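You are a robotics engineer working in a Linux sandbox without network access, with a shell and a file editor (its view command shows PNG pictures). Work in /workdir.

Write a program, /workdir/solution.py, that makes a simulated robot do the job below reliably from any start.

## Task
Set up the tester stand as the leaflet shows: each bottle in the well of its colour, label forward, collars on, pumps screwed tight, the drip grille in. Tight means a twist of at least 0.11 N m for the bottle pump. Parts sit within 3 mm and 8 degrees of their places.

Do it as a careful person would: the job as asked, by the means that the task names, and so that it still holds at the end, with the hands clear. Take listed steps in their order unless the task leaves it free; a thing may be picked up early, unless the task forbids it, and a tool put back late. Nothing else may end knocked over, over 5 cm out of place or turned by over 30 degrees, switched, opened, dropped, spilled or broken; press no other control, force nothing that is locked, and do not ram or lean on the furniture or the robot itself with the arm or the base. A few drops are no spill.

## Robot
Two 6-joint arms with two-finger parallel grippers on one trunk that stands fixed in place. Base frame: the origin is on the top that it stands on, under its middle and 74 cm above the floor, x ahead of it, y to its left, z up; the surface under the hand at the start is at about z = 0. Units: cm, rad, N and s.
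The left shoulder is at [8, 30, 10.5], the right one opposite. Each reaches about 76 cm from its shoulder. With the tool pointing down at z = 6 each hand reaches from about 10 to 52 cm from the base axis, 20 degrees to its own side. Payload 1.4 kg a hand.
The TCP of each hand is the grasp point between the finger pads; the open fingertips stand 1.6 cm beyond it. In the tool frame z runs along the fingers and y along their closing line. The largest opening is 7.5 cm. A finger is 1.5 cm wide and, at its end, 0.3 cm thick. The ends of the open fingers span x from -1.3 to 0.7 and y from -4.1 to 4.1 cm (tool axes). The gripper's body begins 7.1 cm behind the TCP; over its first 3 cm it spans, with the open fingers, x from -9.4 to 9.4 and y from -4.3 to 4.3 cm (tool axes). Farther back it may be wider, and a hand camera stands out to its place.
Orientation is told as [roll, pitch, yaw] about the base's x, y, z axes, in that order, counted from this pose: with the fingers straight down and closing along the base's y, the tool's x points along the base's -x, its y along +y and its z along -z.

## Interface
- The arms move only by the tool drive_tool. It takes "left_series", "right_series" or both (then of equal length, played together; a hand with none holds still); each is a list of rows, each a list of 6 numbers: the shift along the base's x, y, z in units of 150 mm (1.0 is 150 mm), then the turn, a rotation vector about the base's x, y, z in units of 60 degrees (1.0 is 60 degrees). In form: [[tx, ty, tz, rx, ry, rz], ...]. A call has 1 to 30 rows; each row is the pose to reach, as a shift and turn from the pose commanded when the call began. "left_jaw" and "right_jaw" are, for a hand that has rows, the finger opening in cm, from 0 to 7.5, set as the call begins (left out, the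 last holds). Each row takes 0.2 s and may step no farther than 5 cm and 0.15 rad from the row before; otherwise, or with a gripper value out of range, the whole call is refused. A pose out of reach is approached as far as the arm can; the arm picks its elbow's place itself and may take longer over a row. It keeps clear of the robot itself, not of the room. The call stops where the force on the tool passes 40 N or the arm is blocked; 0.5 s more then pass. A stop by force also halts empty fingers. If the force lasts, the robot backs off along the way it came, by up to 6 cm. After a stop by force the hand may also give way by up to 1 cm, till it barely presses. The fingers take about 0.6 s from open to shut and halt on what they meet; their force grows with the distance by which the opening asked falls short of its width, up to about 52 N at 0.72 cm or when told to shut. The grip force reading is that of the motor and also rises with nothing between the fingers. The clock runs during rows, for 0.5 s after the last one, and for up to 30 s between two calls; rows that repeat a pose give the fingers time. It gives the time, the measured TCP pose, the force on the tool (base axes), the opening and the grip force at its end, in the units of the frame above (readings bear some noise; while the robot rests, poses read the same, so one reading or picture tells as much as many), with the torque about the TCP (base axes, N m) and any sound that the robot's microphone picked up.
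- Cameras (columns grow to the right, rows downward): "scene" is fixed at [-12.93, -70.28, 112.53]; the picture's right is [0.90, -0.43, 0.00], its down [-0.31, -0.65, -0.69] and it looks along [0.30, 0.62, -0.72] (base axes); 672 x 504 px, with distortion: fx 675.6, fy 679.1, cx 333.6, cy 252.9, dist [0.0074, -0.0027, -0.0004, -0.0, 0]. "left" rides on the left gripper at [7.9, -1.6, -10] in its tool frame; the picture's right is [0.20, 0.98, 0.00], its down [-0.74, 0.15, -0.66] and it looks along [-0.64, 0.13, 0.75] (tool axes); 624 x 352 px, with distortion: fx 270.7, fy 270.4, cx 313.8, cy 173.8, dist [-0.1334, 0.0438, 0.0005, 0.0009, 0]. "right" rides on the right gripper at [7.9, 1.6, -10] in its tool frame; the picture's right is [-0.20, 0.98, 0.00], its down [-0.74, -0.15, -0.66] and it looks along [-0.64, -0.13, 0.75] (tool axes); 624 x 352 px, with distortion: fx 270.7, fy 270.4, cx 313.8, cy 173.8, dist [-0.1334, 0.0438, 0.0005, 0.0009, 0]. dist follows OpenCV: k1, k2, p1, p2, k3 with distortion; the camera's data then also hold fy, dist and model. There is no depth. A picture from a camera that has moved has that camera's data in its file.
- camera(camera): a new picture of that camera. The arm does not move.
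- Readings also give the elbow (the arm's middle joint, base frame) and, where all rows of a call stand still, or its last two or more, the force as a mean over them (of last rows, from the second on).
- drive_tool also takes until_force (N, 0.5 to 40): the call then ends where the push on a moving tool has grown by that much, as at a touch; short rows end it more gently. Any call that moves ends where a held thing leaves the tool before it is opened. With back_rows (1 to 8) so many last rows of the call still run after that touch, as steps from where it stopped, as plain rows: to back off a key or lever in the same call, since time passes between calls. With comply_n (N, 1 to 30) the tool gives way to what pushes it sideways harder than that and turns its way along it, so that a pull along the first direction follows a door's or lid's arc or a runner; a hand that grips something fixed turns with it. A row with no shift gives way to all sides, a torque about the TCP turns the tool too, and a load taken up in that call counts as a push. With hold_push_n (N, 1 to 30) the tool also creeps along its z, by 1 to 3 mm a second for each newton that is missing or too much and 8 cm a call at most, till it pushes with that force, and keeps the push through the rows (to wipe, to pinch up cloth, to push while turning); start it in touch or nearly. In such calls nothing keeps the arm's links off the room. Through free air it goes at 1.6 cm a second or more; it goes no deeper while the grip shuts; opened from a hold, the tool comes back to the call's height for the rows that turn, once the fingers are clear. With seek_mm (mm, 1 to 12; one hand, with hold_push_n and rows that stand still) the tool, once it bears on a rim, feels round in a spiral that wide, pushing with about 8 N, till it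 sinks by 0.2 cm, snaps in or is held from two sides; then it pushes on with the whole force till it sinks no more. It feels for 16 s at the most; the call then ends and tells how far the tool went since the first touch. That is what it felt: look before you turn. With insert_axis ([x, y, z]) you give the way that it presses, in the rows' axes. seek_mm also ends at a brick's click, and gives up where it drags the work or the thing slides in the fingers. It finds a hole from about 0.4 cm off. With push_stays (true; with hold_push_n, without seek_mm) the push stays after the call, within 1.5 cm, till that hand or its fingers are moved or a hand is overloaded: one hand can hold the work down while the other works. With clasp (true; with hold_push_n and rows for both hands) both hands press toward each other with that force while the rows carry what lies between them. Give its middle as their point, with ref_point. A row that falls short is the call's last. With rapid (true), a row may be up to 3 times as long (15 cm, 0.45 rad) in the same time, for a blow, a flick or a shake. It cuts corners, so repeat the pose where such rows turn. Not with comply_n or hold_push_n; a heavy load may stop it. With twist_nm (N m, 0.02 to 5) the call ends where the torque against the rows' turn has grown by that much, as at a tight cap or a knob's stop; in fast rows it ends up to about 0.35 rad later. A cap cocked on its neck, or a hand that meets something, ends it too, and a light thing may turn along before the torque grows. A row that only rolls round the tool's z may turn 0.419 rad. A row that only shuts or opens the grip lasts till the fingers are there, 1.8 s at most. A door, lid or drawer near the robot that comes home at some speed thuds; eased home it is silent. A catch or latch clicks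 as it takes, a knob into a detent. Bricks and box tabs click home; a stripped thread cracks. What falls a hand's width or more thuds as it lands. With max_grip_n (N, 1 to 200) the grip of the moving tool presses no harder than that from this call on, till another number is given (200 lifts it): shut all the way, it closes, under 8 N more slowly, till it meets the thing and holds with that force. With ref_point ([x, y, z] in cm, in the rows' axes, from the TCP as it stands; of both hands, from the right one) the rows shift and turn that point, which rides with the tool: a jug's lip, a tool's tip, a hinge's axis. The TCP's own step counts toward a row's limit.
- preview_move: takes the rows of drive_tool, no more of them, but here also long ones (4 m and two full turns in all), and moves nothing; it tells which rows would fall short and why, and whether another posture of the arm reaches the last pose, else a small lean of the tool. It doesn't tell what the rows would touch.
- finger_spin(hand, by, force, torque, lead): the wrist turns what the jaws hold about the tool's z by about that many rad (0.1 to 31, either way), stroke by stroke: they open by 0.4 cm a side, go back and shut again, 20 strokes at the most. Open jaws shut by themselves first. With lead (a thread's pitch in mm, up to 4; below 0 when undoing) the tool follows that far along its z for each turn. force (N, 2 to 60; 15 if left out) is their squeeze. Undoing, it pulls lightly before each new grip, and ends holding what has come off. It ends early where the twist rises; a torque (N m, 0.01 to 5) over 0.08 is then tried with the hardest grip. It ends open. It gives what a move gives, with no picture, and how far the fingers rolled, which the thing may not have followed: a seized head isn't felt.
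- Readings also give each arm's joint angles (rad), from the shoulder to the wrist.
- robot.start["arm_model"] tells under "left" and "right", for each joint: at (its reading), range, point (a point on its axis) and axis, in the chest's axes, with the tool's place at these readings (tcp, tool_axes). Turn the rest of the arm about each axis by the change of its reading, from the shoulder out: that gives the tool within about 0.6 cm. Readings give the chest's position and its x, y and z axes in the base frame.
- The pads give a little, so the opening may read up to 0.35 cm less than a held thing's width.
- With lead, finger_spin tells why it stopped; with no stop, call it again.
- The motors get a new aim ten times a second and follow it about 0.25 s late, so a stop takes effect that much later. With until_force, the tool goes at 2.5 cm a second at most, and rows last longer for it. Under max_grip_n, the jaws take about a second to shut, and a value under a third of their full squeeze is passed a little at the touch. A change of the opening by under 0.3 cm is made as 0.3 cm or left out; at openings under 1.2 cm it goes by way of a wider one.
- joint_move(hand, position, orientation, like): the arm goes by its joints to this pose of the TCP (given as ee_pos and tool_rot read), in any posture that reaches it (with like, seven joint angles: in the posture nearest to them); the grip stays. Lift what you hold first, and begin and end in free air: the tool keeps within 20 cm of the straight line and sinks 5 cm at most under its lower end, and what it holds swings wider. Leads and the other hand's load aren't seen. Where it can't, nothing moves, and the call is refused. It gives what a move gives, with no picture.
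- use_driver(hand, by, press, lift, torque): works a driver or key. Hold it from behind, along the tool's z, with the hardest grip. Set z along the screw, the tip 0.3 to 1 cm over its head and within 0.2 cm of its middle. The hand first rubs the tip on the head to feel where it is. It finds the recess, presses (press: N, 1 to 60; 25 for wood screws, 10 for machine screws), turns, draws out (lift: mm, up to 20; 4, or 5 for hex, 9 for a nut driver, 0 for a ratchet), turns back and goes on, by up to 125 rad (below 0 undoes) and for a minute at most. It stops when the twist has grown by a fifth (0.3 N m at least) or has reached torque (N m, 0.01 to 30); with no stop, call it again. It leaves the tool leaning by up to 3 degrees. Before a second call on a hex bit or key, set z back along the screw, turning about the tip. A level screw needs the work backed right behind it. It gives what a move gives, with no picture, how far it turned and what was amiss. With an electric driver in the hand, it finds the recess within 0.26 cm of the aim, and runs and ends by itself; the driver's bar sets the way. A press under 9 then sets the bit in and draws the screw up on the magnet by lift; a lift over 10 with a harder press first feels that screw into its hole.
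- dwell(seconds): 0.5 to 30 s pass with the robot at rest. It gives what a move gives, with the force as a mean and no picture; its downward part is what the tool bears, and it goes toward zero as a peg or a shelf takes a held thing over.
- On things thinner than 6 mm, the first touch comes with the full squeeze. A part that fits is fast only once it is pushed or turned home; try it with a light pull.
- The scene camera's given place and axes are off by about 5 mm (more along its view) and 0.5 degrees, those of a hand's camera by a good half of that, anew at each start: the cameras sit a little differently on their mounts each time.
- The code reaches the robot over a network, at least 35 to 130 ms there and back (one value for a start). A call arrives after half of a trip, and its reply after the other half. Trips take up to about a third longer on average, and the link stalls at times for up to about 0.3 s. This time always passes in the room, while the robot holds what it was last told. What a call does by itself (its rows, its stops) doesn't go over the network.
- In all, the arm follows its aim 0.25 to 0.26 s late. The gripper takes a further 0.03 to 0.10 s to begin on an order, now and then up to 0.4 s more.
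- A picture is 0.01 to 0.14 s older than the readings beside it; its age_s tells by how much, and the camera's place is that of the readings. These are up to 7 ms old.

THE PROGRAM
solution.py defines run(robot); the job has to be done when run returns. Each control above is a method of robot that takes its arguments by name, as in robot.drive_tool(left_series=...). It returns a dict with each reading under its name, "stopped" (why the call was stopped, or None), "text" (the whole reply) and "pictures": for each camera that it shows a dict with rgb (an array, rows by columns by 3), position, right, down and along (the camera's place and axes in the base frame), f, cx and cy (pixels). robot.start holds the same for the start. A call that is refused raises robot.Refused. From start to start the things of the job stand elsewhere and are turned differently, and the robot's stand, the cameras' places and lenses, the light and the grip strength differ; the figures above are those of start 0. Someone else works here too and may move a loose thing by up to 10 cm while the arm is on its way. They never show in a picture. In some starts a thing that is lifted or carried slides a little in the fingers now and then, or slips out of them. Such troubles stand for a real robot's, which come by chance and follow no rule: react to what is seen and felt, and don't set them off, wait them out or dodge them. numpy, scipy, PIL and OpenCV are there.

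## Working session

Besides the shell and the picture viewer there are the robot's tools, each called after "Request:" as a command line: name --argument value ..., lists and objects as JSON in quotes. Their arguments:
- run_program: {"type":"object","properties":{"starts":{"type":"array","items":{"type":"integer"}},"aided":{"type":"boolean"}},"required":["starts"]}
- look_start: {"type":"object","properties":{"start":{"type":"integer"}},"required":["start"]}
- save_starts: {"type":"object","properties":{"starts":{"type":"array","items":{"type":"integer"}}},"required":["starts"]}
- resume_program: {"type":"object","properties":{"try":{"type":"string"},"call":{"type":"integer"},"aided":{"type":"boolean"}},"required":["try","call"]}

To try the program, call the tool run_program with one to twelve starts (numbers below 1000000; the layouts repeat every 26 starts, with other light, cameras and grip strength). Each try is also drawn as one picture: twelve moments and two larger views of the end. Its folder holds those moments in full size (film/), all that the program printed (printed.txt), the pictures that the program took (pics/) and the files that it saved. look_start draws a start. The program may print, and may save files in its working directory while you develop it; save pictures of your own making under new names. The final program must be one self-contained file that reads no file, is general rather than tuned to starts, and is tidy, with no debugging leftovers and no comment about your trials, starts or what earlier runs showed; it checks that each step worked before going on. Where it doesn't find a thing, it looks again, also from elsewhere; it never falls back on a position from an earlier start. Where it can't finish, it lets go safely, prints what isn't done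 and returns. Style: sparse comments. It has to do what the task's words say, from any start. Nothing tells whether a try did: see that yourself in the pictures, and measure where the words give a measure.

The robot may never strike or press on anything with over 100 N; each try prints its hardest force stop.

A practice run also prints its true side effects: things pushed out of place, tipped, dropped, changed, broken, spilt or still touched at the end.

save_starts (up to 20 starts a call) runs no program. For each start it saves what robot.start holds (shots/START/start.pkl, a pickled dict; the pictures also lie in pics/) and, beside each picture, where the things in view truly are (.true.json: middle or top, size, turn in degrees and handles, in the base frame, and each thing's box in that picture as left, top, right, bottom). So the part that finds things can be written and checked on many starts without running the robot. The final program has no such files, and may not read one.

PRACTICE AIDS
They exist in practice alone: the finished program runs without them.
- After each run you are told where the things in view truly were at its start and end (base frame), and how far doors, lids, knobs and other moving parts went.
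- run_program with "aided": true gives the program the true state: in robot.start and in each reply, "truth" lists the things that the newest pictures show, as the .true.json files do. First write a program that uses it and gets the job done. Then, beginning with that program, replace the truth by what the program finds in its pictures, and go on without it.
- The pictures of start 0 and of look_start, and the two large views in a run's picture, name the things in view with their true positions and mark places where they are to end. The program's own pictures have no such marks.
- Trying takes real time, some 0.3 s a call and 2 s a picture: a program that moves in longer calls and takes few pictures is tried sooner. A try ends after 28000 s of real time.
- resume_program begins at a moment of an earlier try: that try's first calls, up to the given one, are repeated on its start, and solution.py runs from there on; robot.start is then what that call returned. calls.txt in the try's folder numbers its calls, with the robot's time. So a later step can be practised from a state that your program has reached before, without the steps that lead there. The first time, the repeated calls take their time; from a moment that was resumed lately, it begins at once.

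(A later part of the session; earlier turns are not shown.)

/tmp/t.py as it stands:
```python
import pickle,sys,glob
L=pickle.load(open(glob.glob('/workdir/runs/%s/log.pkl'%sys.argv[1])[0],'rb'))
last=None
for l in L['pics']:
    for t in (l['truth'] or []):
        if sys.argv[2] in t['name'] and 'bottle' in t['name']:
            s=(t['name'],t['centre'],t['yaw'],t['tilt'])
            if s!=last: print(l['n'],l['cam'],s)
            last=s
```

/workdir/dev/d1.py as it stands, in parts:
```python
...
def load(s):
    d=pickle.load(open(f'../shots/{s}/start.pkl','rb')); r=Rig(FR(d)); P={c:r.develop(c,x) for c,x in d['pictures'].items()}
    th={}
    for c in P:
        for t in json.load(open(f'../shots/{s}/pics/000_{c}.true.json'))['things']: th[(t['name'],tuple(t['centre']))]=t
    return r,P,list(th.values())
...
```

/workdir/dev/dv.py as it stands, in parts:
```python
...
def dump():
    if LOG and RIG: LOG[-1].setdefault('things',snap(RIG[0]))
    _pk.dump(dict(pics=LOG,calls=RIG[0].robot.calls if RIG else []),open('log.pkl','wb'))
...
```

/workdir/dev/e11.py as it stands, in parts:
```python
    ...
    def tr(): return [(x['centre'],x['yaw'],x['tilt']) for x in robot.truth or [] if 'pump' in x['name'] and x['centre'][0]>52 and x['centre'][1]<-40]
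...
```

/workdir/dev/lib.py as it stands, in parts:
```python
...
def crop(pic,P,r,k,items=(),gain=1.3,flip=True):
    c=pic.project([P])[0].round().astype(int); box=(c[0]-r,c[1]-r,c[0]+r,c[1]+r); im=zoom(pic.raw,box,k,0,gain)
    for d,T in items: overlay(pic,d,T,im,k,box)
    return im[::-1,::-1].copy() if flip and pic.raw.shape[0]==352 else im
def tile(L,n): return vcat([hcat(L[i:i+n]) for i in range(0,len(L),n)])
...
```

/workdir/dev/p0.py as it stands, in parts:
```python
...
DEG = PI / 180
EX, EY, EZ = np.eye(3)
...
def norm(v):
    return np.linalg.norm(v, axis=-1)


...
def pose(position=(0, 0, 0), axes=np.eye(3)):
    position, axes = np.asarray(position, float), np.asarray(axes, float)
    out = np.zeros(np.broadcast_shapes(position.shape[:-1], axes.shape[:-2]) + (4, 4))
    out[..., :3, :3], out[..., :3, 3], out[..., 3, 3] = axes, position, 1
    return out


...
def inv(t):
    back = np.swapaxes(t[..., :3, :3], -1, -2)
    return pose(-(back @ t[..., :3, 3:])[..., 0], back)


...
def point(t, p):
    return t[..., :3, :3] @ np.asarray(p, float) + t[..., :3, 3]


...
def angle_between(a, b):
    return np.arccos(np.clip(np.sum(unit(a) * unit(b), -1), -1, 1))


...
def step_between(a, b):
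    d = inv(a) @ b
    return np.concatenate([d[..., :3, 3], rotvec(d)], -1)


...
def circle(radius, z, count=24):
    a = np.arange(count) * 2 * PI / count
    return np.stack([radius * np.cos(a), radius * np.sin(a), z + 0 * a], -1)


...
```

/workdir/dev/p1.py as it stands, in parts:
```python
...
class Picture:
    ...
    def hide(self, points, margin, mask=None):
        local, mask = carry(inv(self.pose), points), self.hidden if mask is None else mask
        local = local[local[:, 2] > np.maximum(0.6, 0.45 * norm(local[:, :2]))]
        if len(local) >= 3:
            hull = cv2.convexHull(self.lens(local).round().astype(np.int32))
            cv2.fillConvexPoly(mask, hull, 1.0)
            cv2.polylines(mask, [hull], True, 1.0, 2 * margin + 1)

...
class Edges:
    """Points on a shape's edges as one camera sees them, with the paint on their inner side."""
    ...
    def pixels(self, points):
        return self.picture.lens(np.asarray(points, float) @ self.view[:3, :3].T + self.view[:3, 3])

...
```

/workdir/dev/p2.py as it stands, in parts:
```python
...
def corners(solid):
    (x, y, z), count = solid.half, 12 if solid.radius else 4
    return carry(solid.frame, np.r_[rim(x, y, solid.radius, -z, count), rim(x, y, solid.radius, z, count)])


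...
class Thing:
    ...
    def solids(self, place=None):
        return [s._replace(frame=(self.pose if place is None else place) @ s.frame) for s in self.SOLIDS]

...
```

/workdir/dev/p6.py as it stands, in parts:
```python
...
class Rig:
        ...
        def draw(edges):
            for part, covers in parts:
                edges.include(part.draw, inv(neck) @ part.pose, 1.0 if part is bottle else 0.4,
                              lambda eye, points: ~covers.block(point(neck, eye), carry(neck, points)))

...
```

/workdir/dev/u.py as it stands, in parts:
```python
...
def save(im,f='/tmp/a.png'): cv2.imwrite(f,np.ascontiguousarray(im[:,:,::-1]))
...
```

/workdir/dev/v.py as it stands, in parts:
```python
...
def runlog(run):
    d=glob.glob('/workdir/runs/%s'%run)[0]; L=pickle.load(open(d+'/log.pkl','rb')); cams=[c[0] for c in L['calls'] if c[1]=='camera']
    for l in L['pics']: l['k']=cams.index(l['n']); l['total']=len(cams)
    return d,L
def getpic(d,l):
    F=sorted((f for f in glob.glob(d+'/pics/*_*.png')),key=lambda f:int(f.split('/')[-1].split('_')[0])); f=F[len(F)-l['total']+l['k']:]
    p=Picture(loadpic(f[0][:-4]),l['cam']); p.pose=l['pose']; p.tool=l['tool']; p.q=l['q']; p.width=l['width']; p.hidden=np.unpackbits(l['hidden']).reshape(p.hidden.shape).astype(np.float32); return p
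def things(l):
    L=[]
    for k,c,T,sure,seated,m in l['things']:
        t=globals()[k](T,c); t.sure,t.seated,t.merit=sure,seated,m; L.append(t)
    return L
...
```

View /tmp/a.png

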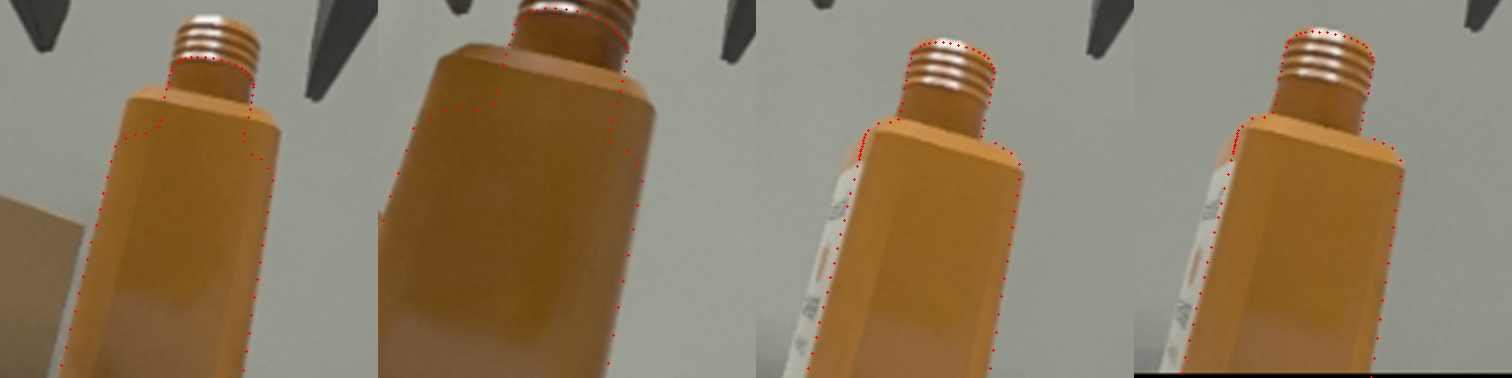

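```bash
cd /workdir/dev; python /tmp/t.py 042_start3002 orange | head -30; sed -n '/^#1[6-9][0-9] /p;/^#2[5-9][0-9] /p;/^#30[0-9] /p' /workdir/runs/042_start3002/out.txt | cut -c1-140
```

```text
5 scene ('orange tester bottle', [34.1, 16.1, 5.7], -2.0, 0)
132 left ('orange tester bottle', [33.7, 16.5, 8.7], 0.0, 1)
134 left ('orange tester bottle', [36.8, -8.1, 10.1], -90.0, 1)
136 left ('orange tester bottle', [36.4, -7.0, 9.4], -89.0, 9)
141 left ('orange tester bottle', [36.3, -7.5, 9.5], -90.0, 8)
144 left ('orange tester bottle', [36.4, -7.9, 9.3], -90.0, 7)
149 left ('orange tester bottle', [36.4, -7.9, 9.9], -90.0, 7)
154 left ('orange tester bottle', [36.1, -7.8, 9.3], -90.0, 7)
159 left ('orange tester bottle', [36.4, -7.8, 9.6], -90.0, 8)
165 left ('orange tester bottle', [36.3, -7.8, 10.0], -90.0, 8)
170 left ('orange tester bottle', [36.2, -7.8, 9.5], -90.0, 8)
174 left ('orange tester bottle', [36.5, -7.6, 9.5], -90.0, 9)
180 left ('orange tester bottle', [36.5, -7.5, 9.8], -89.0, 9)
185 left ('orange tester bottle', [36.5, -8.0, 9.1], -90.0, 10)
190 left ('orange tester bottle', [36.3, -8.3, 9.6], -90.0, 9)
198 left ('orange tester bottle', [36.5, -8.5, 7.1], -90.0, 8)
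257 right ('orange tester bottle', [36.4, -8.6, 10.2], -90.0, 7)
259 right ('orange tester bottle', [36.2, -8.3, 10.1], -88.0, 1)
261 right ('orange tester bottle', [36.2, -8.2, 10.0], -88.0, 2)
266 right ('orange tester bottle', [36.3, -8.2, 9.9], -88.0, 1)
271 right ('orange tester bottle', [36.0, -8.1, 9.7], -88.0, 1)
274 right ('orange tester bottle', [36.3, -8.1, 9.7], -88.0, 6)
279 right ('orange tester bottle', [36.1, -8.0, 9.8], -89.0, 9)
283 right ('orange tester bottle', [36.3, -7.9, 9.6], -90.0, 7)
288 right ('orange tester bottle', [36.3, -8.0, 9.7], -91.0, 10)
291 right ('orange tester bottle', [36.7, -8.2, 10.4], -90.0, 1)
293 right ('orange tester bottle', [36.3, -8.3, 9.2], -90.0, 1)
298 right ('orange tester bottle', [36.2, -8.2, 9.6], -90.0, 1)
300 right ('orange tester bottle', [36.4, -8.2, 9.6], -90.0, 1)
306 right ('orange tester bottle', [36.5, -7.9, 6.5], -90.0, 0)
#162   sink 0.2 False (0.24 0.08 1.86|1.1 -1.5 0.0) [0.7, -1.0, 10.5]
#174   hover (-0.03 0.10 0.04|0.3 0.0 0.1) S err (0.00 -0.03 -0.03|0.1 -0.1 -0.1)
#177   sink 0.2 False (0.12 0.04 1.88|1.0 -1.3 -0.0) [0.6, -1.9, 11.6]
#190   hover (0.07 -0.12 0.11|0.3 -0.1 -0.0) S err (-0.01 -0.06 0.00|0.0 -0.0 0.0)
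#194   sink 0.2 True (0.34 0.06 0.33|0.5 -0.7 -0.1) [1.5, -1.1, 6.4]
#195   sink -0.3 True (0.36 0.04 0.32|0.5 -0.8 -0.1) [0.8, -0.7, 7.1]
#198   SEAT orange bottle False (1.15 0.04 0.02|-0.3 -4.1 2.1)
#257   held w 3.60 q 0.72 (0.15 0.14 -0.12|0.0 0.6 -0.2)
#257 PUT orange bottle right cost 0.4 lean 17 open 6.0 FINAL t 354
#271   load True q 0.45 (-0.44 -0.00 0.18|0.2 6.7 -0.2)
#274   hover (-0.03 -0.08 0.09|-0.2 -0.1 0.0) S err (0.05 -0.07 0.04|0.1 0.3 -0.0)
#276   sink 0.2 False (-0.43 0.44 1.53|1.4 1.0 0.1) [1.3, 1.6, 10.2]
#283   hover (-0.08 -0.11 0.04|0.0 0.4 0.2) S err (-0.00 0.02 -0.03|-0.0 0.0 -0.2)
#285   sink 0.2 False (-0.27 0.03 1.62|0.8 0.7 0.2) [-0.2, 1.4, 11.5]
#288   load True q 0.67 (0.87 -0.08 0.15|-0.6 -9.6 -0.6)
#289 TROUBLE the orange bottle has slid in the fingers 
#289 PUT orange bottle right cost 0.4 lean 21 open 6.0 FINAL t 382
#300   hover (-0.05 -0.01 0.03|0.1 0.1 0.1) S err (0.06 -0.09 -0.03|-0.1 0.2 0.2)
#302   sink 0.2 True (-0.23 0.28 0.45|0.8 0.6 -0.1) [0.6, 0.0, -0.4]
#303   sink -0.3 True (-0.29 0.17 -0.08|0.7 0.7 0.3) [0.8, 0.4, -0.2]
#306   SEAT orange bottle True (-0.28 0.10 -0.30|-0.6 -1.7 -1.9)
#306 PICK collar right cost 4.3 lean 20 open 5.9 FINAL [ 13. -53.   0.] t 397
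```

```bash
cd /workdir/dev; sed -n '/^#1[3-5][0-9] /p' /workdir/runs/042_start3002/out.txt | cut -c1-140; cat > /tmp/f.py <<'E'
from v import *
d,L=runlog('042_start3002'); P=L['pics']; T=[]
for n in (132,134,136,141,266,271,274,288):
    i=[l['n'] for l in P].index(n); l=P[i]; p=getpic(d,l)
    t=[t for t in things(l) if t.colour=='orange'][0]
    T.append(crop(p,point(t.pose,5*EZ),125,1.5,[(t.draw,t.pose)]))
save(tile(T,4))
E
PYTHONPATH=.:$PYTHONPATH python /tmp/f.py
```

```text
#132   held w 3.58 q 0.72 (-0.04 -0.04 0.09|0.0 0.2 0.1)
#132 PUT orange bottle left cost 0.7 lean 27 open 6.0 FINAL t 209
#134   load True q 0.69 (0.45 -0.05 0.16|-0.2 -7.0 -0.1)
#144   hover (0.04 -0.04 -0.09|-0.1 0.1 -0.0) S err (-0.00 0.11 -0.06|-0.0 -0.0 -0.2)
#146   sink 0.2 False (-0.04 -0.05 1.98|0.6 -0.7 -0.0) [1.8, -2.3, 11.0]
#159   hover (-0.11 -0.05 0.17|-0.1 0.4 -0.0) S err (0.06 0.11 -0.00|0.0 0.2 -0.1)
```

View /tmp/a.png

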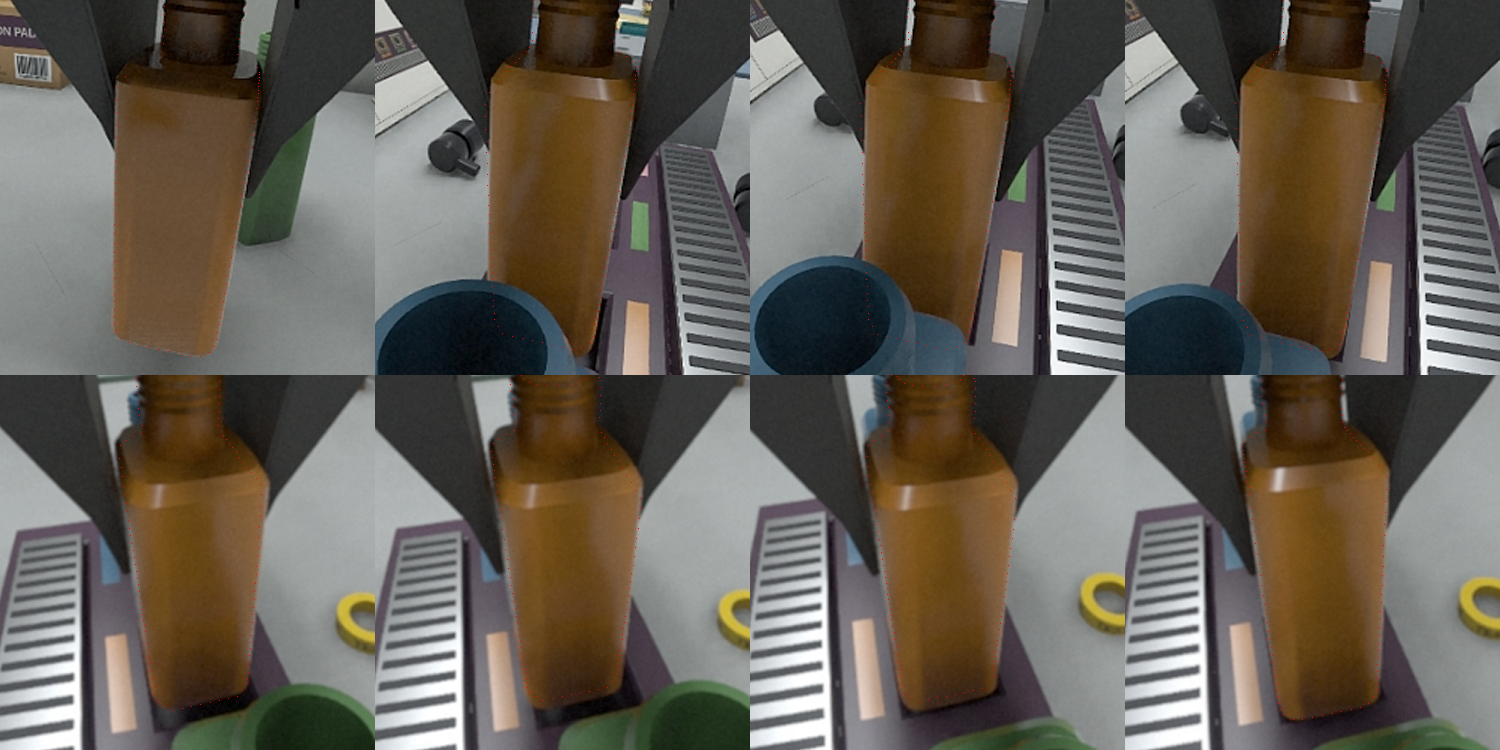

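```bash
cd /workdir/dev; cat > /tmp/g.py <<'E'
from v import *
import sys
tot=0;bad=0
for run in sorted(glob.glob('/workdir/runs/04[12]_*/log.pkl')+glob.glob('/workdir/runs/038_*/log.pkl')+glob.glob('/workdir/runs/037_*/log.pkl')):
    L=pickle.load(open(run,'rb')); out=[]
    for l in L['pics']:
        if l['cam'] in l['grip'] and l['truth'] and 'things' in l:
            est=l['tool']@l['grip'][l['cam']]
            t=min(things(l),key=lambda t:norm(t.pose[:3,3]-est[:3,3]))
            if not isinstance(t,(Bottle,Pump,Collar)): continue
            nm={Bottle:str(t.colour)+' tester',Pump:'pump',Collar:'collar'}[type(t)]
            T=[x for x in l['truth'] if nm in x['name']]
            if not T: continue
            c=point(t.pose,{Bottle:5.7,Pump:-1.4,Collar:.5}[type(t)]*EZ)
            x=min(T,key=lambda x:norm(np.array(x['centre'])-c))
            if norm(np.array(x['centre'])-c)>3: continue
            tot+=1
            e=t.tilt/DEG-x['tilt']
            if abs(e)>4 and x['tilt']<30 and t.tilt<.6: out.append('%d%s:%.0f/%d'%(l['n'],str(t)[0]+type(t).__name__[0],t.tilt/DEG,x['tilt'])); bad+=1
    print(run.split('/')[-2],' '.join(out))
print(tot,bad)
E
PYTHONPATH=.:$PYTHONPATH python /tmp/g.py
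```

```text
037_start2001 89bB:5/0
037_start2012 
037_start2014 162oB:9/3 165oB:2/7
037_start2015 516cC:13/3 519cC:0/12 521cC:1/12 526cC:1/12 531cC:1/12 536cC:1/12
037_start2019 
037_start2021 
037_start2025 
037_start2027 823pP:4/9
038_start2001 79bB:8/1 99pB:6/1
038_start2012 
038_start2027 250oB:7/2 252oB:1/5 261oB:1/7 265oB:0/6 270oB:0/7 275oB:0/7 280oB:1/7 285oB:1/7 444pP:1/6
038_start25 
041_start0 163pB:8/1
041_start12 148oB:0/8 153oB:1/8
041_start13 
041_start2015 
041_start2035 
041_start25 76bB:1/5 392pP:6/1 417pP:1/6 422pP:1/5 434pP:14/9
041_start51 106pB:15/1
041_start77 
042_start25 91bB:0/5 105pB:16/1
042_start3000 
042_start3001 
042_start3002 134oB:8/1 136oB:1/9 141oB:1/8 144oB:0/7 149oB:1/7 154oB:1/7 159oB:0/8 165oB:1/8 170oB:1/8 174oB:0/9 180oB:0/9 185oB:1/10 190oB:0/9 271oB:7/1 274oB:0/6 279oB:2/9 283oB:0/7
042_start3003 
042_start3004 
042_start3005 
042_start3006 
042_start3007 99oB:0/5 101oB:0/5 103oB:0/5 105oB:0/5 114oB:1/6 117oB:0/6 120oB:0/6 125oB:1/6 134oB:0/6 139oB:1/6 143oB:0/6 148oB:0/6 174pB:8/0 179pB:0/7
042_start3008 186oB:4/0
042_start3009 
042_start3015 86bB:5/0 404cC:0/5
2502 66
```

```bash
cd /workdir/dev; cat > /tmp/g.py <<'E'
from v import *
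import sys
D=[]
for run in sorted(glob.glob('/workdir/runs/04[12]_*/log.pkl')+glob.glob('/workdir/runs/038_*/log.pkl')+glob.glob('/workdir/runs/037_*/log.pkl')):
    d,L=runlog(run.split('/')[-2]); seq=None
    for l in L['pics']:
        if l['cam'] in l['grip'] and l['truth'] and 'things' in l:
            est=l['tool']@l['grip'][l['cam']]
            TH=things(l); t=min(TH,key=lambda t:norm(t.pose[:3,3]-est[:3,3]))
            if not isinstance(t,(Bottle,Pump,Collar)): continue
            nm={Bottle:str(t.colour)+' tester',Pump:'pump',Collar:'collar'}[type(t)]
            T=[x for x in l['truth'] if nm in x['name']]
            c=point(t.pose,{Bottle:5.7,Pump:-1.4,Collar:.5}[type(t)]*EZ)
            x=min(T,key=lambda x:norm(np.array(x['centre'])-c)) if T else None
            if seq is None: seq=dict(run=run.split('/')[-2],kind=type(t).__name__,colour=t.colour,pics=[]); D.append(seq)
            seq['pics'].append(dict(n=l['n'],before=l['grip'][l['cam']],after=inv(l['tool'])@t.pose,tool=l['tool'],truth=x,stand=l['stand']))
        elif l['cam']!='scene': seq=None
pickle.dump(D,open('/tmp/held.pkl','wb')); print(len(D),sum(len(s['pics']) for s in D if s['kind']=='Bottle'))
E
PYTHONPATH=.:$PYTHONPATH python /tmp/g.py
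cat > /tmp/h.py <<'E'
from v import *
D=[s for s in pickle.load(open('/tmp/held.pkl','rb')) if s['kind']==sys.argv[1]]; cache={}
def feat(p):
    g=cv2.Sobel(cv2.GaussianBlur(np.log(p.light+.05),(0,0),1.2),cv2.CV_32F,0,1,scale=1/8); g=np.abs(g); return g/(g+.02)
out=[]
for s in D:
    if s['run'] not in cache: cache={s['run']:runlog(s['run'])}
    d,L=cache[s['run']]; by={l['n']:l for l in L['pics']}; t=globals()[s['kind']](np.eye(4),s['colour']); ref=None
    for e in s['pics']:
        p=getpic(d,by[e['n']]); f=feat(p)
        if ref is None:
            m=np.zeros_like(p.hidden)
            for so in t.solids(e['tool']@e['after']): p.hide(corners(so),0,m)
            m=(cv2.erode(m,np.ones((1,9)))>0)&(p.hidden<.5); m[:22]=m[-22:]=0
            ref=(f,m,e); continue
        y,x=np.nonzero(ref[1]); a=ref[0][y,x]
        sc=np.array([np.corrcoef(a,f[y+k,x])[0,1] for k in range(-20,21)])
        far=np.r_[sc[:17],sc[24:]].max(); near=sc[19:22].max()
        g0=ref[2]['after']; est=step_between(g0,e['after']); tr=e['truth']
        T0=e['tool']@g0; c0=point(T0,{'Bottle':5.7,'Pump':-1.4,'Collar':.5}[s['kind']]*EZ)
        out.append((s['run'],e['n'],s['colour'],near,far,sc.argmax()-20,norm(est[:3]),norm(est[3:])/DEG,abs(tr['tilt']-angle_between(T0[:3,2],EZ)/DEG) if tr else -1,norm(c0-tr['centre']) if tr else -1,e['stand']))
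pickle.dump(out,open('/tmp/hs_%s.pkl'%sys.argv[1],'wb'))
E
time PYTHONPATH=.:$PYTHONPATH python /tmp/h.py Bottle
python - <<'E'
import pickle,numpy as np
O=pickle.load(open('/tmp/hs_Bottle.pkl','rb'))
print(len(O),'still by image',sum(o[3]>o[4]+.03 for o in O))
for o in O:
    still=o[3]>o[4]+.03
    if (o[7]>4 or o[6]>.5 or o[8]>3.5 or not still): print('%s %d %s near %.2f far %.2f s %d | est %.1f %.0f | true tilt %.0f d %.1f %s'%(o[0][:3]+o[0][9:],o[1],o[2][0],*o[3:10],'STILL'*int(still)))
E
```

```text
572 779
573 still by image 487
0372012 341 p near 0.71 far 0.65 s 0 | est 0.5 2 | true tilt 1 d 0.5 STILL
0372014 162 o near 0.62 far 0.58 s 0 | est 1.0 9 | true tilt 3 d 0.5 STILL
0372014 165 o near 0.75 far 0.76 s -10 | est 0.8 7 | true tilt 1 d 0.3 
0372014 220 p near 0.58 far 0.38 s 0 | est 1.3 4 | true tilt 3 d 1.3 STILL
0372014 222 p near 0.55 far 0.41 s 0 | est 1.4 4 | true tilt 3 d 1.2 STILL
0372014 224 p near 0.53 far 0.42 s 0 | est 1.4 4 | true tilt 2 d 1.2 STILL
0372014 228 p near 0.55 far 0.44 s 0 | est 1.3 3 | true tilt 3 d 1.2 STILL
0372014 230 p near 0.54 far 0.42 s 0 | est 1.3 3 | true tilt 2 d 1.2 STILL
0372015 148 o near 0.65 far 0.65 s 2 | est 0.1 1 | true tilt 1 d 0.7 
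0372015 153 o near 0.65 far 0.66 s 2 | est 0.1 1 | true tilt 1 d 0.6 
0372015 155 o near 0.65 far 0.66 s 2 | est 0.1 1 | true tilt 1 d 0.7 
0372015 160 o near 0.64 far 0.68 s 3 | est 0.1 1 | true tilt 1 d 0.7 
0372015 162 o near 0.65 far 0.68 s 3 | est 0.1 1 | true tilt 1 d 0.7 
0372015 167 o near 0.64 far 0.68 s 3 | est 0.2 1 | true tilt 1 d 0.7 
0372019 122 p near 0.68 far 0.66 s 0 | est 0.0 0 | true tilt 0 d 0.2 
0372019 194 b near 0.55 far 0.53 s 0 | est 0.1 1 | true tilt 3 d 0.6 
0372019 198 b near 0.55 far 0.53 s 0 | est 0.1 1 | true tilt 2 d 0.7 
0382001 81 b near 0.68 far 0.58 s 0 | est 0.7 8 | true tilt 7 d 0.5 STILL
0382001 83 b near 0.66 far 0.57 s 0 | est 0.8 8 | true tilt 7 d 0.6 STILL
0382001 85 b near 0.67 far 0.56 s 0 | est 0.8 8 | true tilt 6 d 0.6 STILL
0382001 101 p near 0.73 far 0.66 s 0 | est 0.4 5 | true tilt 6 d 0.6 STILL
0382012 144 p near 0.66 far 0.42 s 0 | est 0.8 5 | true tilt 2 d 0.5 STILL
0382012 146 p near 0.65 far 0.41 s 0 | est 0.7 4 | true tilt 3 d 0.6 STILL
0382012 167 p near 0.26 far 0.53 s -9 | est 0.5 2 | true tilt 1 d 0.4 
0382012 169 p near 0.27 far 0.56 s -9 | est 0.5 2 | true tilt 2 d 0.5 
0382012 172 p near 0.27 far 0.54 s -10 | est 0.5 2 | true tilt 2 d 0.5 
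0382012 209 o near 0.57 far 0.49 s 0 | est 5.0 43 | true tilt 0 d 0.7 STILL
0382012 211 o near 0.50 far 0.64 s -19 | est 1.2 0 | true tilt 2 d 2.5 
0382027 250 o near 0.60 far 0.48 s 0 | est 0.6 6 | true tilt 1 d 0.4 STILL
0382027 252 o near 0.57 far 0.45 s 0 | est 0.5 5 | true tilt 1 d 0.4 STILL
0382027 256 o near 0.61 far 0.47 s 0 | est 0.5 5 | true tilt 1 d 0.3 STILL
0382027 261 o near 0.41 far 0.59 s 5 | est 0.4 5 | true tilt 2 d 0.4 
0382027 265 o near 0.39 far 0.58 s 6 | est 0.4 5 | true tilt 1 d 0.4 
0382027 270 o near 0.39 far 0.58 s 7 | est 0.4 5 | true tilt 2 d 0.5 
0382027 275 o near 0.38 far 0.57 s 7 | est 0.4 5 | true tilt 2 d 0.5 
0382027 280 o near 0.38 far 0.58 s 7 | est 0.3 4 | true tilt 2 d 0.4 
0382027 285 o near 0.40 far 0.57 s 7 | est 0.4 5 | true tilt 2 d 0.3 
0382027 290 o near 0.47 far 0.60 s 13 | est 0.6 4 | true tilt 5 d 0.5 
0382027 293 o near 0.45 far 0.59 s 13 | est 0.6 3 | true tilt 2 d 0.4 
0382027 295 o near 0.42 far 0.58 s 13 | est 0.5 3 | true tilt 1 d 0.5 
0382027 297 o near 0.44 far 0.58 s 12 | est 0.6 4 | true tilt 1 d 0.4 
03825 84 b near 0.61 far 0.45 s 0 | est 5.1 34 | true tilt 6 d 2.2 STILL
03825 86 b near 0.60 far 0.46 s 0 | est 5.0 34 | true tilt 6 d 2.3 STILL
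03825 221 o near 0.59 far 0.56 s 0 | est 0.2 1 | true tilt 3 d 0.4 
0410 163 p near 0.71 far 0.56 s 0 | est 0.4 8 | true tilt 0 d 0.2 STILL
04112 146 o near 0.52 far 0.50 s 0 | est 0.6 5 | true tilt 0 d 0.5 
04112 148 o near 0.56 far 0.54 s 0 | est 0.6 5 | true tilt 3 d 0.4 
04112 153 o near 0.51 far 0.46 s 0 | est 0.6 5 | true tilt 3 d 0.5 STILL
04113 162 g near 0.41 far 0.44 s 10 | est 0.1 1 | true tilt 0 d 0.4 
0412015 124 o near 0.70 far 0.57 s 0 | est 0.5 4 | true tilt 0 d 0.8 STILL
0412015 126 o near 0.68 far 0.58 s 0 | est 0.5 4 | true tilt 0 d 0.6 STILL
0412015 128 o near 0.69 far 0.59 s 0 | est 0.5 4 | true tilt 0 d 0.6 STILL
04125 76 b near 0.60 far 0.52 s 0 | est 0.2 2 | true tilt 4 d 0.5 STILL
04125 83 b near 0.59 far 0.51 s 0 | est 0.2 2 | true tilt 4 d 0.5 STILL
04125 93 b near 0.59 far 0.53 s 0 | est 0.3 6 | true tilt 4 d 0.5 STILL
04125 98 b near 0.62 far 0.53 s 0 | est 0.5 7 | true tilt 5 d 0.5 STILL
04125 102 b near 0.62 far 0.54 s 0 | est 0.3 6 | true tilt 6 d 0.5 STILL
04125 107 b near 0.61 far 0.53 s 0 | est 0.3 6 | true tilt 5 d 0.5 STILL
04125 113 b near 0.60 far 0.51 s 0 | est 0.4 6 | true tilt 5 d 0.5 STILL
04125 118 b near 0.59 far 0.51 s 0 | est 0.3 6 | true tilt 5 d 0.6 STILL
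04125 123 b near 0.59 far 0.53 s 0 | est 0.5 7 | true tilt 4 d 0.5 STILL
04125 127 b near 0.60 far 0.53 s 0 | est 0.2 5 | true tilt 5 d 0.5 STILL
04151 108 p near 0.70 far 0.65 s 0 | est 4.0 23 | true tilt 15 d 1.7 STILL
04151 110 p near 0.70 far 0.62 s 0 | est 4.0 23 | true tilt 15 d 1.8 STILL
04177 106 b near 0.41 far 0.28 s -1 | est 0.0 0 | true tilt 37 d 4.5 STILL
04177 174 b near 0.64 far 0.34 s 0 | est 0.3 2 | true tilt 19 d 0.7 STILL
04225 91 b near 0.59 far 0.51 s 0 | est 0.1 1 | true tilt 4 d 0.4 STILL
04225 107 p near 0.65 far 0.64 s -1 | est 4.0 23 | true tilt 15 d 1.7 
04225 109 p near 0.70 far 0.65 s 0 | est 4.0 23 | true tilt 16 d 1.6 STILL
0423002 134 o near 0.55 far 0.56 s 14 | est 0.5 7 | true tilt 0 d 0.5 
0423002 136 o near 0.57 far 0.57 s 0 | est 0.5 7 | true tilt 1 d 0.5 
0423002 141 o near 0.59 far 0.61 s 14 | est 0.4 6 | true tilt 1 d 0.5 
0423002 144 o near 0.61 far 0.62 s 14 | est 0.4 6 | true tilt 1 d 0.4 
0423002 149 o near 0.65 far 0.62 s 0 | est 0.3 6 | true tilt 1 d 0.4 
0423002 154 o near 0.62 far 0.61 s 0 | est 0.5 7 | true tilt 1 d 0.5 
0423002 159 o near 0.63 far 0.62 s 0 | est 0.4 6 | true tilt 1 d 0.4 
0423002 165 o near 0.63 far 0.63 s 2 | est 0.4 6 | true tilt 2 d 0.5 
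0423002 170 o near 0.60 far 0.62 s 18 | est 0.4 6 | true tilt 2 d 0.4 
0423002 174 o near 0.58 far 0.61 s 15 | est 0.4 7 | true tilt 2 d 0.4 
0423002 180 o near 0.57 far 0.62 s 16 | est 0.4 6 | true tilt 3 d 0.5 
0423002 185 o near 0.54 far 0.63 s 19 | est 0.4 6 | true tilt 3 d 0.5 
0423002 190 o near 0.59 far 0.64 s 16 | est 0.4 6 | true tilt 3 d 0.4 
0423002 271 o near 0.74 far 0.51 s 0 | est 0.7 7 | true tilt 1 d 0.3 STILL
0423002 274 o near 0.70 far 0.50 s 0 | est 0.7 7 | true tilt 1 d 0.4 STILL
0423002 279 o near 0.48 far 0.62 s 5 | est 0.4 6 | true tilt 2 d 0.3 
0423002 283 o near 0.48 far 0.62 s 5 | est 0.5 6 | true tilt 1 d 0.3 
0423002 288 o near 0.48 far 0.58 s 10 | est 0.4 4 | true tilt 4 d 0.4 
0423002 291 o near 0.47 far 0.56 s 9 | est 0.5 3 | true tilt 2 d 0.3 
0423002 293 o near 0.43 far 0.58 s 9 | est 0.4 3 | true tilt 2 d 0.5 
0423002 298 o near 0.50 far 0.54 s 9 | est 0.4 3 | true tilt 2 d 0.4 
0423002 300 o near 0.50 far 0.54 s 10 | est 0.4 3 | true tilt 2 d 0.5 
0423004 209 g near 0.36 far 0.52 s -19 | est 1.1 6 | true tilt 5 d 1.0 
0423004 211 g near 0.40 far 0.48 s -19 | est 1.1 6 | true tilt 4 d 1.0 
0423005 97 b near 0.63 far 0.67 s -3 | est 0.3 2 | true tilt 1 d 0.5 
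0423005 99 b near 0.60 far 0.62 s -3 | est 0.3 2 | true tilt 1 d 0.6 
0423005 120 p near 0.46 far 0.46 s -11 | est 0.3 4 | true tilt 3 d 0.4 
0423005 122 p near 0.41 far 0.42 s -11 | est 0.3 4 | true tilt 3 d 0.4 
0423005 127 p near 0.44 far 0.45 s -12 | est 0.3 4 | true tilt 2 d 0.4 
0423005 132 p near 0.43 far 0.44 s -11 | est 0.3 4 | true tilt 3 d 0.4 
0423005 167 g near 0.16 far 0.53 s -15 | est 0.5 3 | true tilt 2 d 0.5 
0423005 169 g near 0.17 far 0.47 s -15 | est 0.5 3 | true tilt 3 d 0.6 
0423005 174 g near 0.18 far 0.48 s -14 | est 0.5 3 | true tilt 2 d 0.6 
0423007 99 o near 0.66 far 0.58 s 0 | est 0.2 1 | true tilt 4 d 0.8 STILL
0423007 101 o near 0.65 far 0.56 s 0 | est 0.2 1 | true tilt 4 d 0.8 STILL
0423007 103 o near 0.66 far 0.57 s 0 | est 0.1 1 | true tilt 4 d 0.8 STILL
0423007 105 o near 0.65 far 0.57 s 0 | est 0.2 1 | true tilt 4 d 0.8 STILL
0423007 114 o near 0.62 far 0.59 s 2 | est 0.1 1 | true tilt 5 d 0.8 
0423007 117 o near 0.63 far 0.61 s 2 | est 0.2 1 | true tilt 5 d 0.8 
0423007 120 o near 0.62 far 0.60 s 2 | est 0.2 1 | true tilt 5 d 0.8 
0423007 125 o near 0.63 far 0.61 s 2 | est 0.1 1 | true tilt 4 d 0.8 
0423007 134 o near 0.64 far 0.62 s 2 | est 0.1 1 | true tilt 5 d 0.9 
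0423007 139 o near 0.57 far 0.64 s 3 | est 0.2 1 | true tilt 5 d 0.8 
0423007 143 o near 0.59 far 0.66 s 3 | est 0.2 1 | true tilt 5 d 0.8 
0423007 148 o near 0.58 far 0.65 s 3 | est 0.2 1 | true tilt 5 d 0.9 
0423007 164 p near 0.59 far 0.66 s 11 | est 0.6 5 | true tilt 5 d 0.5 
0423007 166 p near 0.60 far 0.64 s 11 | est 0.6 5 | true tilt 4 d 0.5 
0423007 169 p near 0.59 far 0.64 s 11 | est 0.6 5 | true tilt 4 d 0.5 
0423007 174 p near 0.58 far 0.63 s 11 | est 0.6 2 | true tilt 6 d 0.5 
0423007 179 p near 0.56 far 0.64 s 11 | est 0.6 2 | true tilt 5 d 0.5 
0423007 245 b near 0.61 far 0.55 s 0 | est 0.1 1 | true tilt 4 d 0.5 STILL
0423007 257 b near 0.58 far 0.56 s 0 | est 0.1 1 | true tilt 3 d 0.5 
0423007 263 b near 0.47 far 0.62 s 6 | est 0.6 6 | true tilt 7 d 0.5 
0423007 266 b near 0.48 far 0.64 s 6 | est 0.6 6 | true tilt 3 d 0.5 
0423007 268 b near 0.45 far 0.63 s 6 | est 0.6 6 | true tilt 2 d 0.6 
0423007 273 b near 0.46 far 0.62 s 6 | est 0.5 6 | true tilt 3 d 0.5 
0423007 282 b near 0.46 far 0.63 s 7 | est 0.6 6 | true tilt 3 d 0.5 
0423007 287 b near 0.41 far 0.61 s 7 | est 0.6 6 | true tilt 3 d 0.6 
0423007 290 b near 0.47 far 0.64 s 7 | est 0.6 6 | true tilt 3 d 0.5 
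0423007 292 b near 0.49 far 0.65 s 7 | est 0.6 6 | true tilt 3 d 0.4 
0423007 294 b near 0.48 far 0.63 s 6 | est 0.6 6 | true tilt 3 d 0.6 
0423008 188 o near 0.61 far 0.58 s 0 | est 0.1 1 | true tilt 3 d 0.5 
0423008 190 o near 0.60 far 0.57 s 0 | est 0.2 1 | true tilt 3 d 0.4 
0423008 193 o near 0.62 far 0.59 s 0 | est 0.1 1 | true tilt 2 d 0.4 
0423015 90 b near 0.67 far 0.58 s 0 | est 0.2 1 | true tilt 4 d 0.4 STILL
real	0m15.562s
user	0m14.611s
sys	0m0.281s
```

```bash
cd /workdir/dev; cat > /tmp/h.py <<'E'
from v import *
D=[s for s in pickle.load(open('/tmp/held.pkl','rb')) if s['kind']==sys.argv[1]]; cache={}
def feat(p):
    g=np.abs(np.gradient(cv2.GaussianBlur(np.log(p.light+.05),(0,0),1.0,sigmaY=1.0),axis=0)); g=g/(g+.02)
    return g-cv2.blur(g,(1,11))
def region(p,t,T,others):
    m=np.zeros_like(p.hidden); h=p.hidden.copy()
    for so in t.solids(T): p.hide(corners(so),0,m)
    for o in others:
        if isinstance(o,Bottle) and norm(o.pose[:3,3]-T[:3,3])>2:
            for so in o.solids():
                if norm((so.frame-p.pose)[:2,3])<norm((T-p.pose)[:2,3]): p.hide(corners(so),8,h)
    return (cv2.erode(m,np.ones((1,9)))>0)&(h<.5)
out=[]
for s in D:
    if s['run'] not in cache: cache={s['run']:runlog(s['run'])}
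    d,L=cache[s['run']]; by={l['n']:l for l in L['pics']}; t=globals()[s['kind']](np.eye(4),s['colour']); ref=None
    for e in s['pics']:
        p=getpic(d,by[e['n']]); f=feat(p); m=region(p,t,e['tool']@(ref[2] if ref else e)['after'],things(by[e['n']]))
        if ref is None:
            ref=(f,m,e); continue
        sc=np.array([np.sum((ref[0]*ref[1])*np.roll(f*m,-k,0)) for k in range(-25,26)])/np.sqrt(np.sum((ref[0]*ref[1]*m)**2)*np.sum((f*m*ref[1])**2)+1e-9)
        far=np.r_[sc[:22],sc[29:]].max(); near=sc[24:27].max()
        g0=ref[2]['after']; est=step_between(g0,e['after']); tr=e['truth']
        T0=e['tool']@g0; c0=point(T0,{'Bottle':5.7,'Pump':-1.4,'Collar':.5}[s['kind']]*EZ)
        out.append((s['run'],e['n'],s['colour'],near,far,sc.argmax()-25,norm(est[:3]),norm(est[3:])/DEG,abs(tr['tilt']-angle_between(T0[:3,2],EZ)/DEG) if tr else -1,norm(c0-tr['centre']) if tr else -1,ref[2]['n']))
pickle.dump(out,open('/tmp/hs_%s.pkl'%sys.argv[1],'wb'))
O=out; st=lambda o:o[3]>1.2*o[4] and o[3]>.15
print(len(O),'still by image',sum(map(st,O)),'near pct',np.percentile([o[3] for o in O if st(o)],[1,10,50,90]).round(2),'far',np.percentile([o[4] for o in O if st(o)],[10,50,90,99]).round(2))
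last=None
for o in O:
    if (o[7]>4 or o[6]>.5 or o[8]>3.5 or not st(o)):
        key=(o[0],o[10],st(o),o[5]//3)
        if key!=last: print('%s %d %s near %.2f far %.2f s %d | est %.1f %.0f | true tilt %.0f d %.1f %s'%(o[0][:3]+o[0][9:],o[1],(o[2] or ' ')[0],*o[3:10],'STILL'*int(st(o))))
        last=key
E
PYTHONPATH=.:$PYTHONPATH python /tmp/h.py Bottle
```

```text
573 still by image 492 near pct [0.16 0.22 0.5  0.68] far [0.06 0.09 0.12 0.17]
0372012 341 p near 0.40 far 0.10 s 0 | est 0.5 2 | true tilt 1 d 0.5 STILL
0372014 162 o near 0.29 far 0.14 s 0 | est 1.0 9 | true tilt 3 d 0.5 STILL
0372014 165 o near 0.08 far 0.21 s -10 | est 0.8 7 | true tilt 1 d 0.3 
0372014 220 p near 0.31 far 0.12 s 0 | est 1.3 4 | true tilt 3 d 1.3 STILL
0372015 135 o near 0.15 far 0.08 s 2 | est 0.1 1 | true tilt 2 d 0.7 
0372015 160 o near -0.02 far 0.12 s 3 | est 0.1 1 | true tilt 1 d 0.7 
0372027 93 b near 0.14 far 0.05 s 0 | est 0.2 1 | true tilt 3 d 0.5 
0372027 172 g near 0.15 far 0.06 s 0 | est 0.1 0 | true tilt 1 d 0.3 
0382001 81 b near 0.23 far 0.05 s 0 | est 0.7 8 | true tilt 7 d 0.5 STILL
0382001 101 p near 0.22 far 0.07 s 0 | est 0.4 5 | true tilt 6 d 0.6 STILL
0382001 176 o near 0.13 far 0.07 s 0 | est 0.1 0 | true tilt 0 d 0.2 
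0382012 144 p near 0.49 far 0.07 s 0 | est 0.8 5 | true tilt 2 d 0.5 STILL
0382012 167 p near 0.01 far 0.15 s -10 | est 0.5 2 | true tilt 1 d 0.4 
0382012 169 p near 0.01 far 0.17 s -9 | est 0.5 2 | true tilt 2 d 0.5 
0382012 172 p near 0.01 far 0.16 s -10 | est 0.5 2 | true tilt 2 d 0.5 
0382012 209 o near 0.23 far 0.05 s 0 | est 5.0 43 | true tilt 0 d 0.7 STILL
0382012 211 o near 0.08 far 0.10 s -19 | est 1.2 0 | true tilt 2 d 2.5 
0382012 229 g near 0.10 far 0.06 s 0 | est 0.0 0 | true tilt 1 d 0.4 
0382012 267 o near 0.14 far 0.03 s 0 | est 0.1 0 | true tilt 0 d 0.2 
0382027 250 o near 0.22 far 0.10 s 0 | est 0.6 6 | true tilt 1 d 0.4 STILL
0382027 261 o near -0.06 far 0.15 s 5 | est 0.4 5 | true tilt 2 d 0.4 
0382027 265 o near -0.08 far 0.15 s 6 | est 0.4 5 | true tilt 1 d 0.4 
0382027 290 o near 0.08 far 0.14 s 13 | est 0.6 4 | true tilt 5 d 0.5 
03825 84 b near 0.33 far 0.08 s 0 | est 5.1 34 | true tilt 6 d 2.2 STILL
0410 163 p near 0.38 far 0.11 s 0 | est 0.4 8 | true tilt 0 d 0.2 STILL
04112 146 o near 0.10 far 0.17 s -13 | est 0.6 5 | true tilt 0 d 0.5 
04113 164 g near 0.12 far 0.10 s 0 | est 0.0 1 | true tilt 0 d 0.4 
0412015 124 o near 0.26 far 0.07 s 0 | est 0.5 4 | true tilt 0 d 0.8 STILL
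0412035 70 o near 0.13 far 0.06 s 0 | est 0.0 0 | true tilt 1 d 0.4 
04125 76 b near 0.26 far 0.10 s 0 | est 0.2 2 | true tilt 4 d 0.5 STILL
04151 108 p near 0.29 far 0.19 s 0 | est 4.0 23 | true tilt 15 d 1.7 STILL
04177 106 b near 0.20 far 0.04 s 0 | est 0.0 0 | true tilt 37 d 4.5 STILL
04177 174 b near 0.40 far 0.09 s 0 | est 0.3 2 | true tilt 19 d 0.7 STILL
04177 278 b near 0.10 far 0.08 s 0 | est 0.1 1 | true tilt 1 d 0.7 
04225 91 b near 0.23 far 0.06 s 0 | est 0.1 1 | true tilt 4 d 0.4 STILL
04225 107 p near 0.11 far 0.11 s -12 | est 4.0 23 | true tilt 15 d 1.7 
04225 109 p near 0.14 far 0.07 s 0 | est 4.0 23 | true tilt 16 d 1.6 
0423002 134 o near 0.27 far 0.07 s 0 | est 0.5 7 | true tilt 0 d 0.5 STILL
0423002 165 o near 0.13 far 0.06 s 2 | est 0.4 6 | true tilt 2 d 0.5 
0423002 271 o near 0.39 far 0.10 s 0 | est 0.7 7 | true tilt 1 d 0.3 STILL
0423002 279 o near -0.10 far 0.20 s 5 | est 0.4 6 | true tilt 2 d 0.3 
0423002 288 o near 0.06 far 0.10 s 12 | est 0.4 4 | true tilt 4 d 0.4 
0423002 291 o near 0.08 far 0.11 s 9 | est 0.5 3 | true tilt 2 d 0.3 
0423002 293 o near 0.06 far 0.09 s 12 | est 0.4 3 | true tilt 2 d 0.5 
0423002 298 o near 0.07 far 0.09 s 9 | est 0.4 3 | true tilt 2 d 0.4 
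0423004 209 g near 0.02 far 0.07 s -25 | est 1.1 6 | true tilt 5 d 1.0 
0423005 97 b near -0.03 far 0.08 s 5 | est 0.3 2 | true tilt 1 d 0.5 
0423005 99 b near -0.01 far 0.07 s -3 | est 0.3 2 | true tilt 1 d 0.6 
0423005 120 p near 0.10 far 0.24 s -12 | est 0.3 4 | true tilt 3 d 0.4 
0423005 167 g near 0.06 far 0.24 s -15 | est 0.5 3 | true tilt 2 d 0.5 
0423007 99 o near 0.29 far 0.09 s 0 | est 0.2 1 | true tilt 4 d 0.8 STILL
0423007 114 o near 0.13 far 0.13 s 2 | est 0.1 1 | true tilt 5 d 0.8 
0423007 139 o near 0.02 far 0.18 s 3 | est 0.2 1 | true tilt 5 d 0.8 
0423007 164 p near 0.22 far 0.12 s 0 | est 0.6 5 | true tilt 5 d 0.5 STILL
0423007 245 b near 0.24 far 0.11 s 0 | est 0.1 1 | true tilt 4 d 0.5 STILL
0423007 263 b near -0.08 far 0.16 s 6 | est 0.6 6 | true tilt 7 d 0.5 
0423015 90 b near 0.32 far 0.11 s 0 | est 0.2 1 | true tilt 4 d 0.4 STILL
```

```bash
cd /workdir/dev; cat > /tmp/f.py <<'E'
from v import *
T=[]
for run,n,c in (('041_start51',106,'pink'),('042_start25',105,'pink'),('038_start2001',79,'blue'),('038_start2001',99,'pink'),('038_start25',82,'blue'),('038_start2012',209,'orange'),('041_start77',106,'blue'),('041_start77',174,'blue')):
    d,L=runlog(run); l=min(L['pics'],key=lambda l:abs(l['n']-n)); p=getpic(d,l)
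    t=[t for t in things(l) if t.colour==c][0]
    im=(255*np.clip(p.rgb*.62,0,1)**.7).astype(np.uint8); im[p.hidden>.5,2]=np.minimum(im[p.hidden>.5,2],230)+25
    e=Edges(p,inv(p.pose)@t.pose); t.draw(e)
    for _,P,_,_ in e.parts:
        for q in e.pixels(P): cv2.circle(im,(int(q[0]),int(q[1])),1,(255,0,0),-1)
    T.append(im[::-1,::-1][:,120:500].copy())
save(tile(T,4))
E
PYTHONPATH=.:$PYTHONPATH python /tmp/f.py; sed -n '/^#9[0-9] /p;/^#1[0-9][0-9] /p' /workdir/runs/041_start77/out.txt | grep -v "hover\|sink.*True" | cut -c1-130
```

```text
#96   SEAT grille True (0.08 0.02 -0.00|-0.9 -0.2 0.2)
#96 PICK blue bottle left cost 7.0 lean 27 open 4.7 FINAL [38. 56.  0.] t 192
#104   load True q 0.57 (-3.17 -0.04 -2.99|-0.3 40.0 -0.1)
#104 TROUBLE the blue bottle has slid in the fingers 
#104 PUT blue bottle left cost 5.0 lean -13 open 6.0 spot [-31.   1.] t 204
#113   doubt blue bottle [34. 54.  0.]
#113   doubt blue bottle [34. 54.  0.]
#119 PICK pink bottle left cost 7.6 lean 27 open 6.0 spot [-39. -21.] [49. 18. -0.] t 235
#128   load True q 0.68 (-0.14 -0.05 0.19|-0.1 3.8 0.1)
#128   held w 3.57 q 0.68 (-0.31 -0.03 0.25|0.2 3.5 0.0)
#128 PUT pink bottle left cost 3.8 lean 23 open 6.0 spot [-24.  -6.] t 249
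#137 PICK pink bottle left cost 3.6 lean 27 open 7.0 FINAL [27. 46.  0.] t 262
#145   held w 4.56 q 0.75 (0.03 -0.03 0.07|0.1 0.3 0.0)
#145 PUT pink bottle left cost 0.3 lean 27 open 7.0 FINAL t 274
#163   SEAT pink bottle True (0.07 -0.06 -0.05|-0.9 -0.5 -1.1)
#163 PICK blue bottle left cost 7.6 lean -45 open 6.0 FINAL [32. 55.  2.] t 293
#172   load True q 0.49 (-2.39 0.16 0.36|0.9 19.4 0.1)
#172 TROUBLE the blue bottle has slid in the fingers 
#172 PUT blue bottle left cost 5.1 lean -26 open 6.0 spot [-33.  -8.] t 305
#181   doubt blue bottle [26. 56.  2.]
#181   doubt blue bottle [26. 56.  2.]
#185 PICK green bottle left cost 7.9 lean 27 open 7.0 spot [-36. -23.] [37. 63. -0.] t 326
#194   held w 4.58 q 0.88 (0.11 -0.07 0.14|0.2 -0.1 -0.3)
#194 PUT green bottle left cost 4.5 lean 27 open 7.0 spot [-35. -16.] t 339
```

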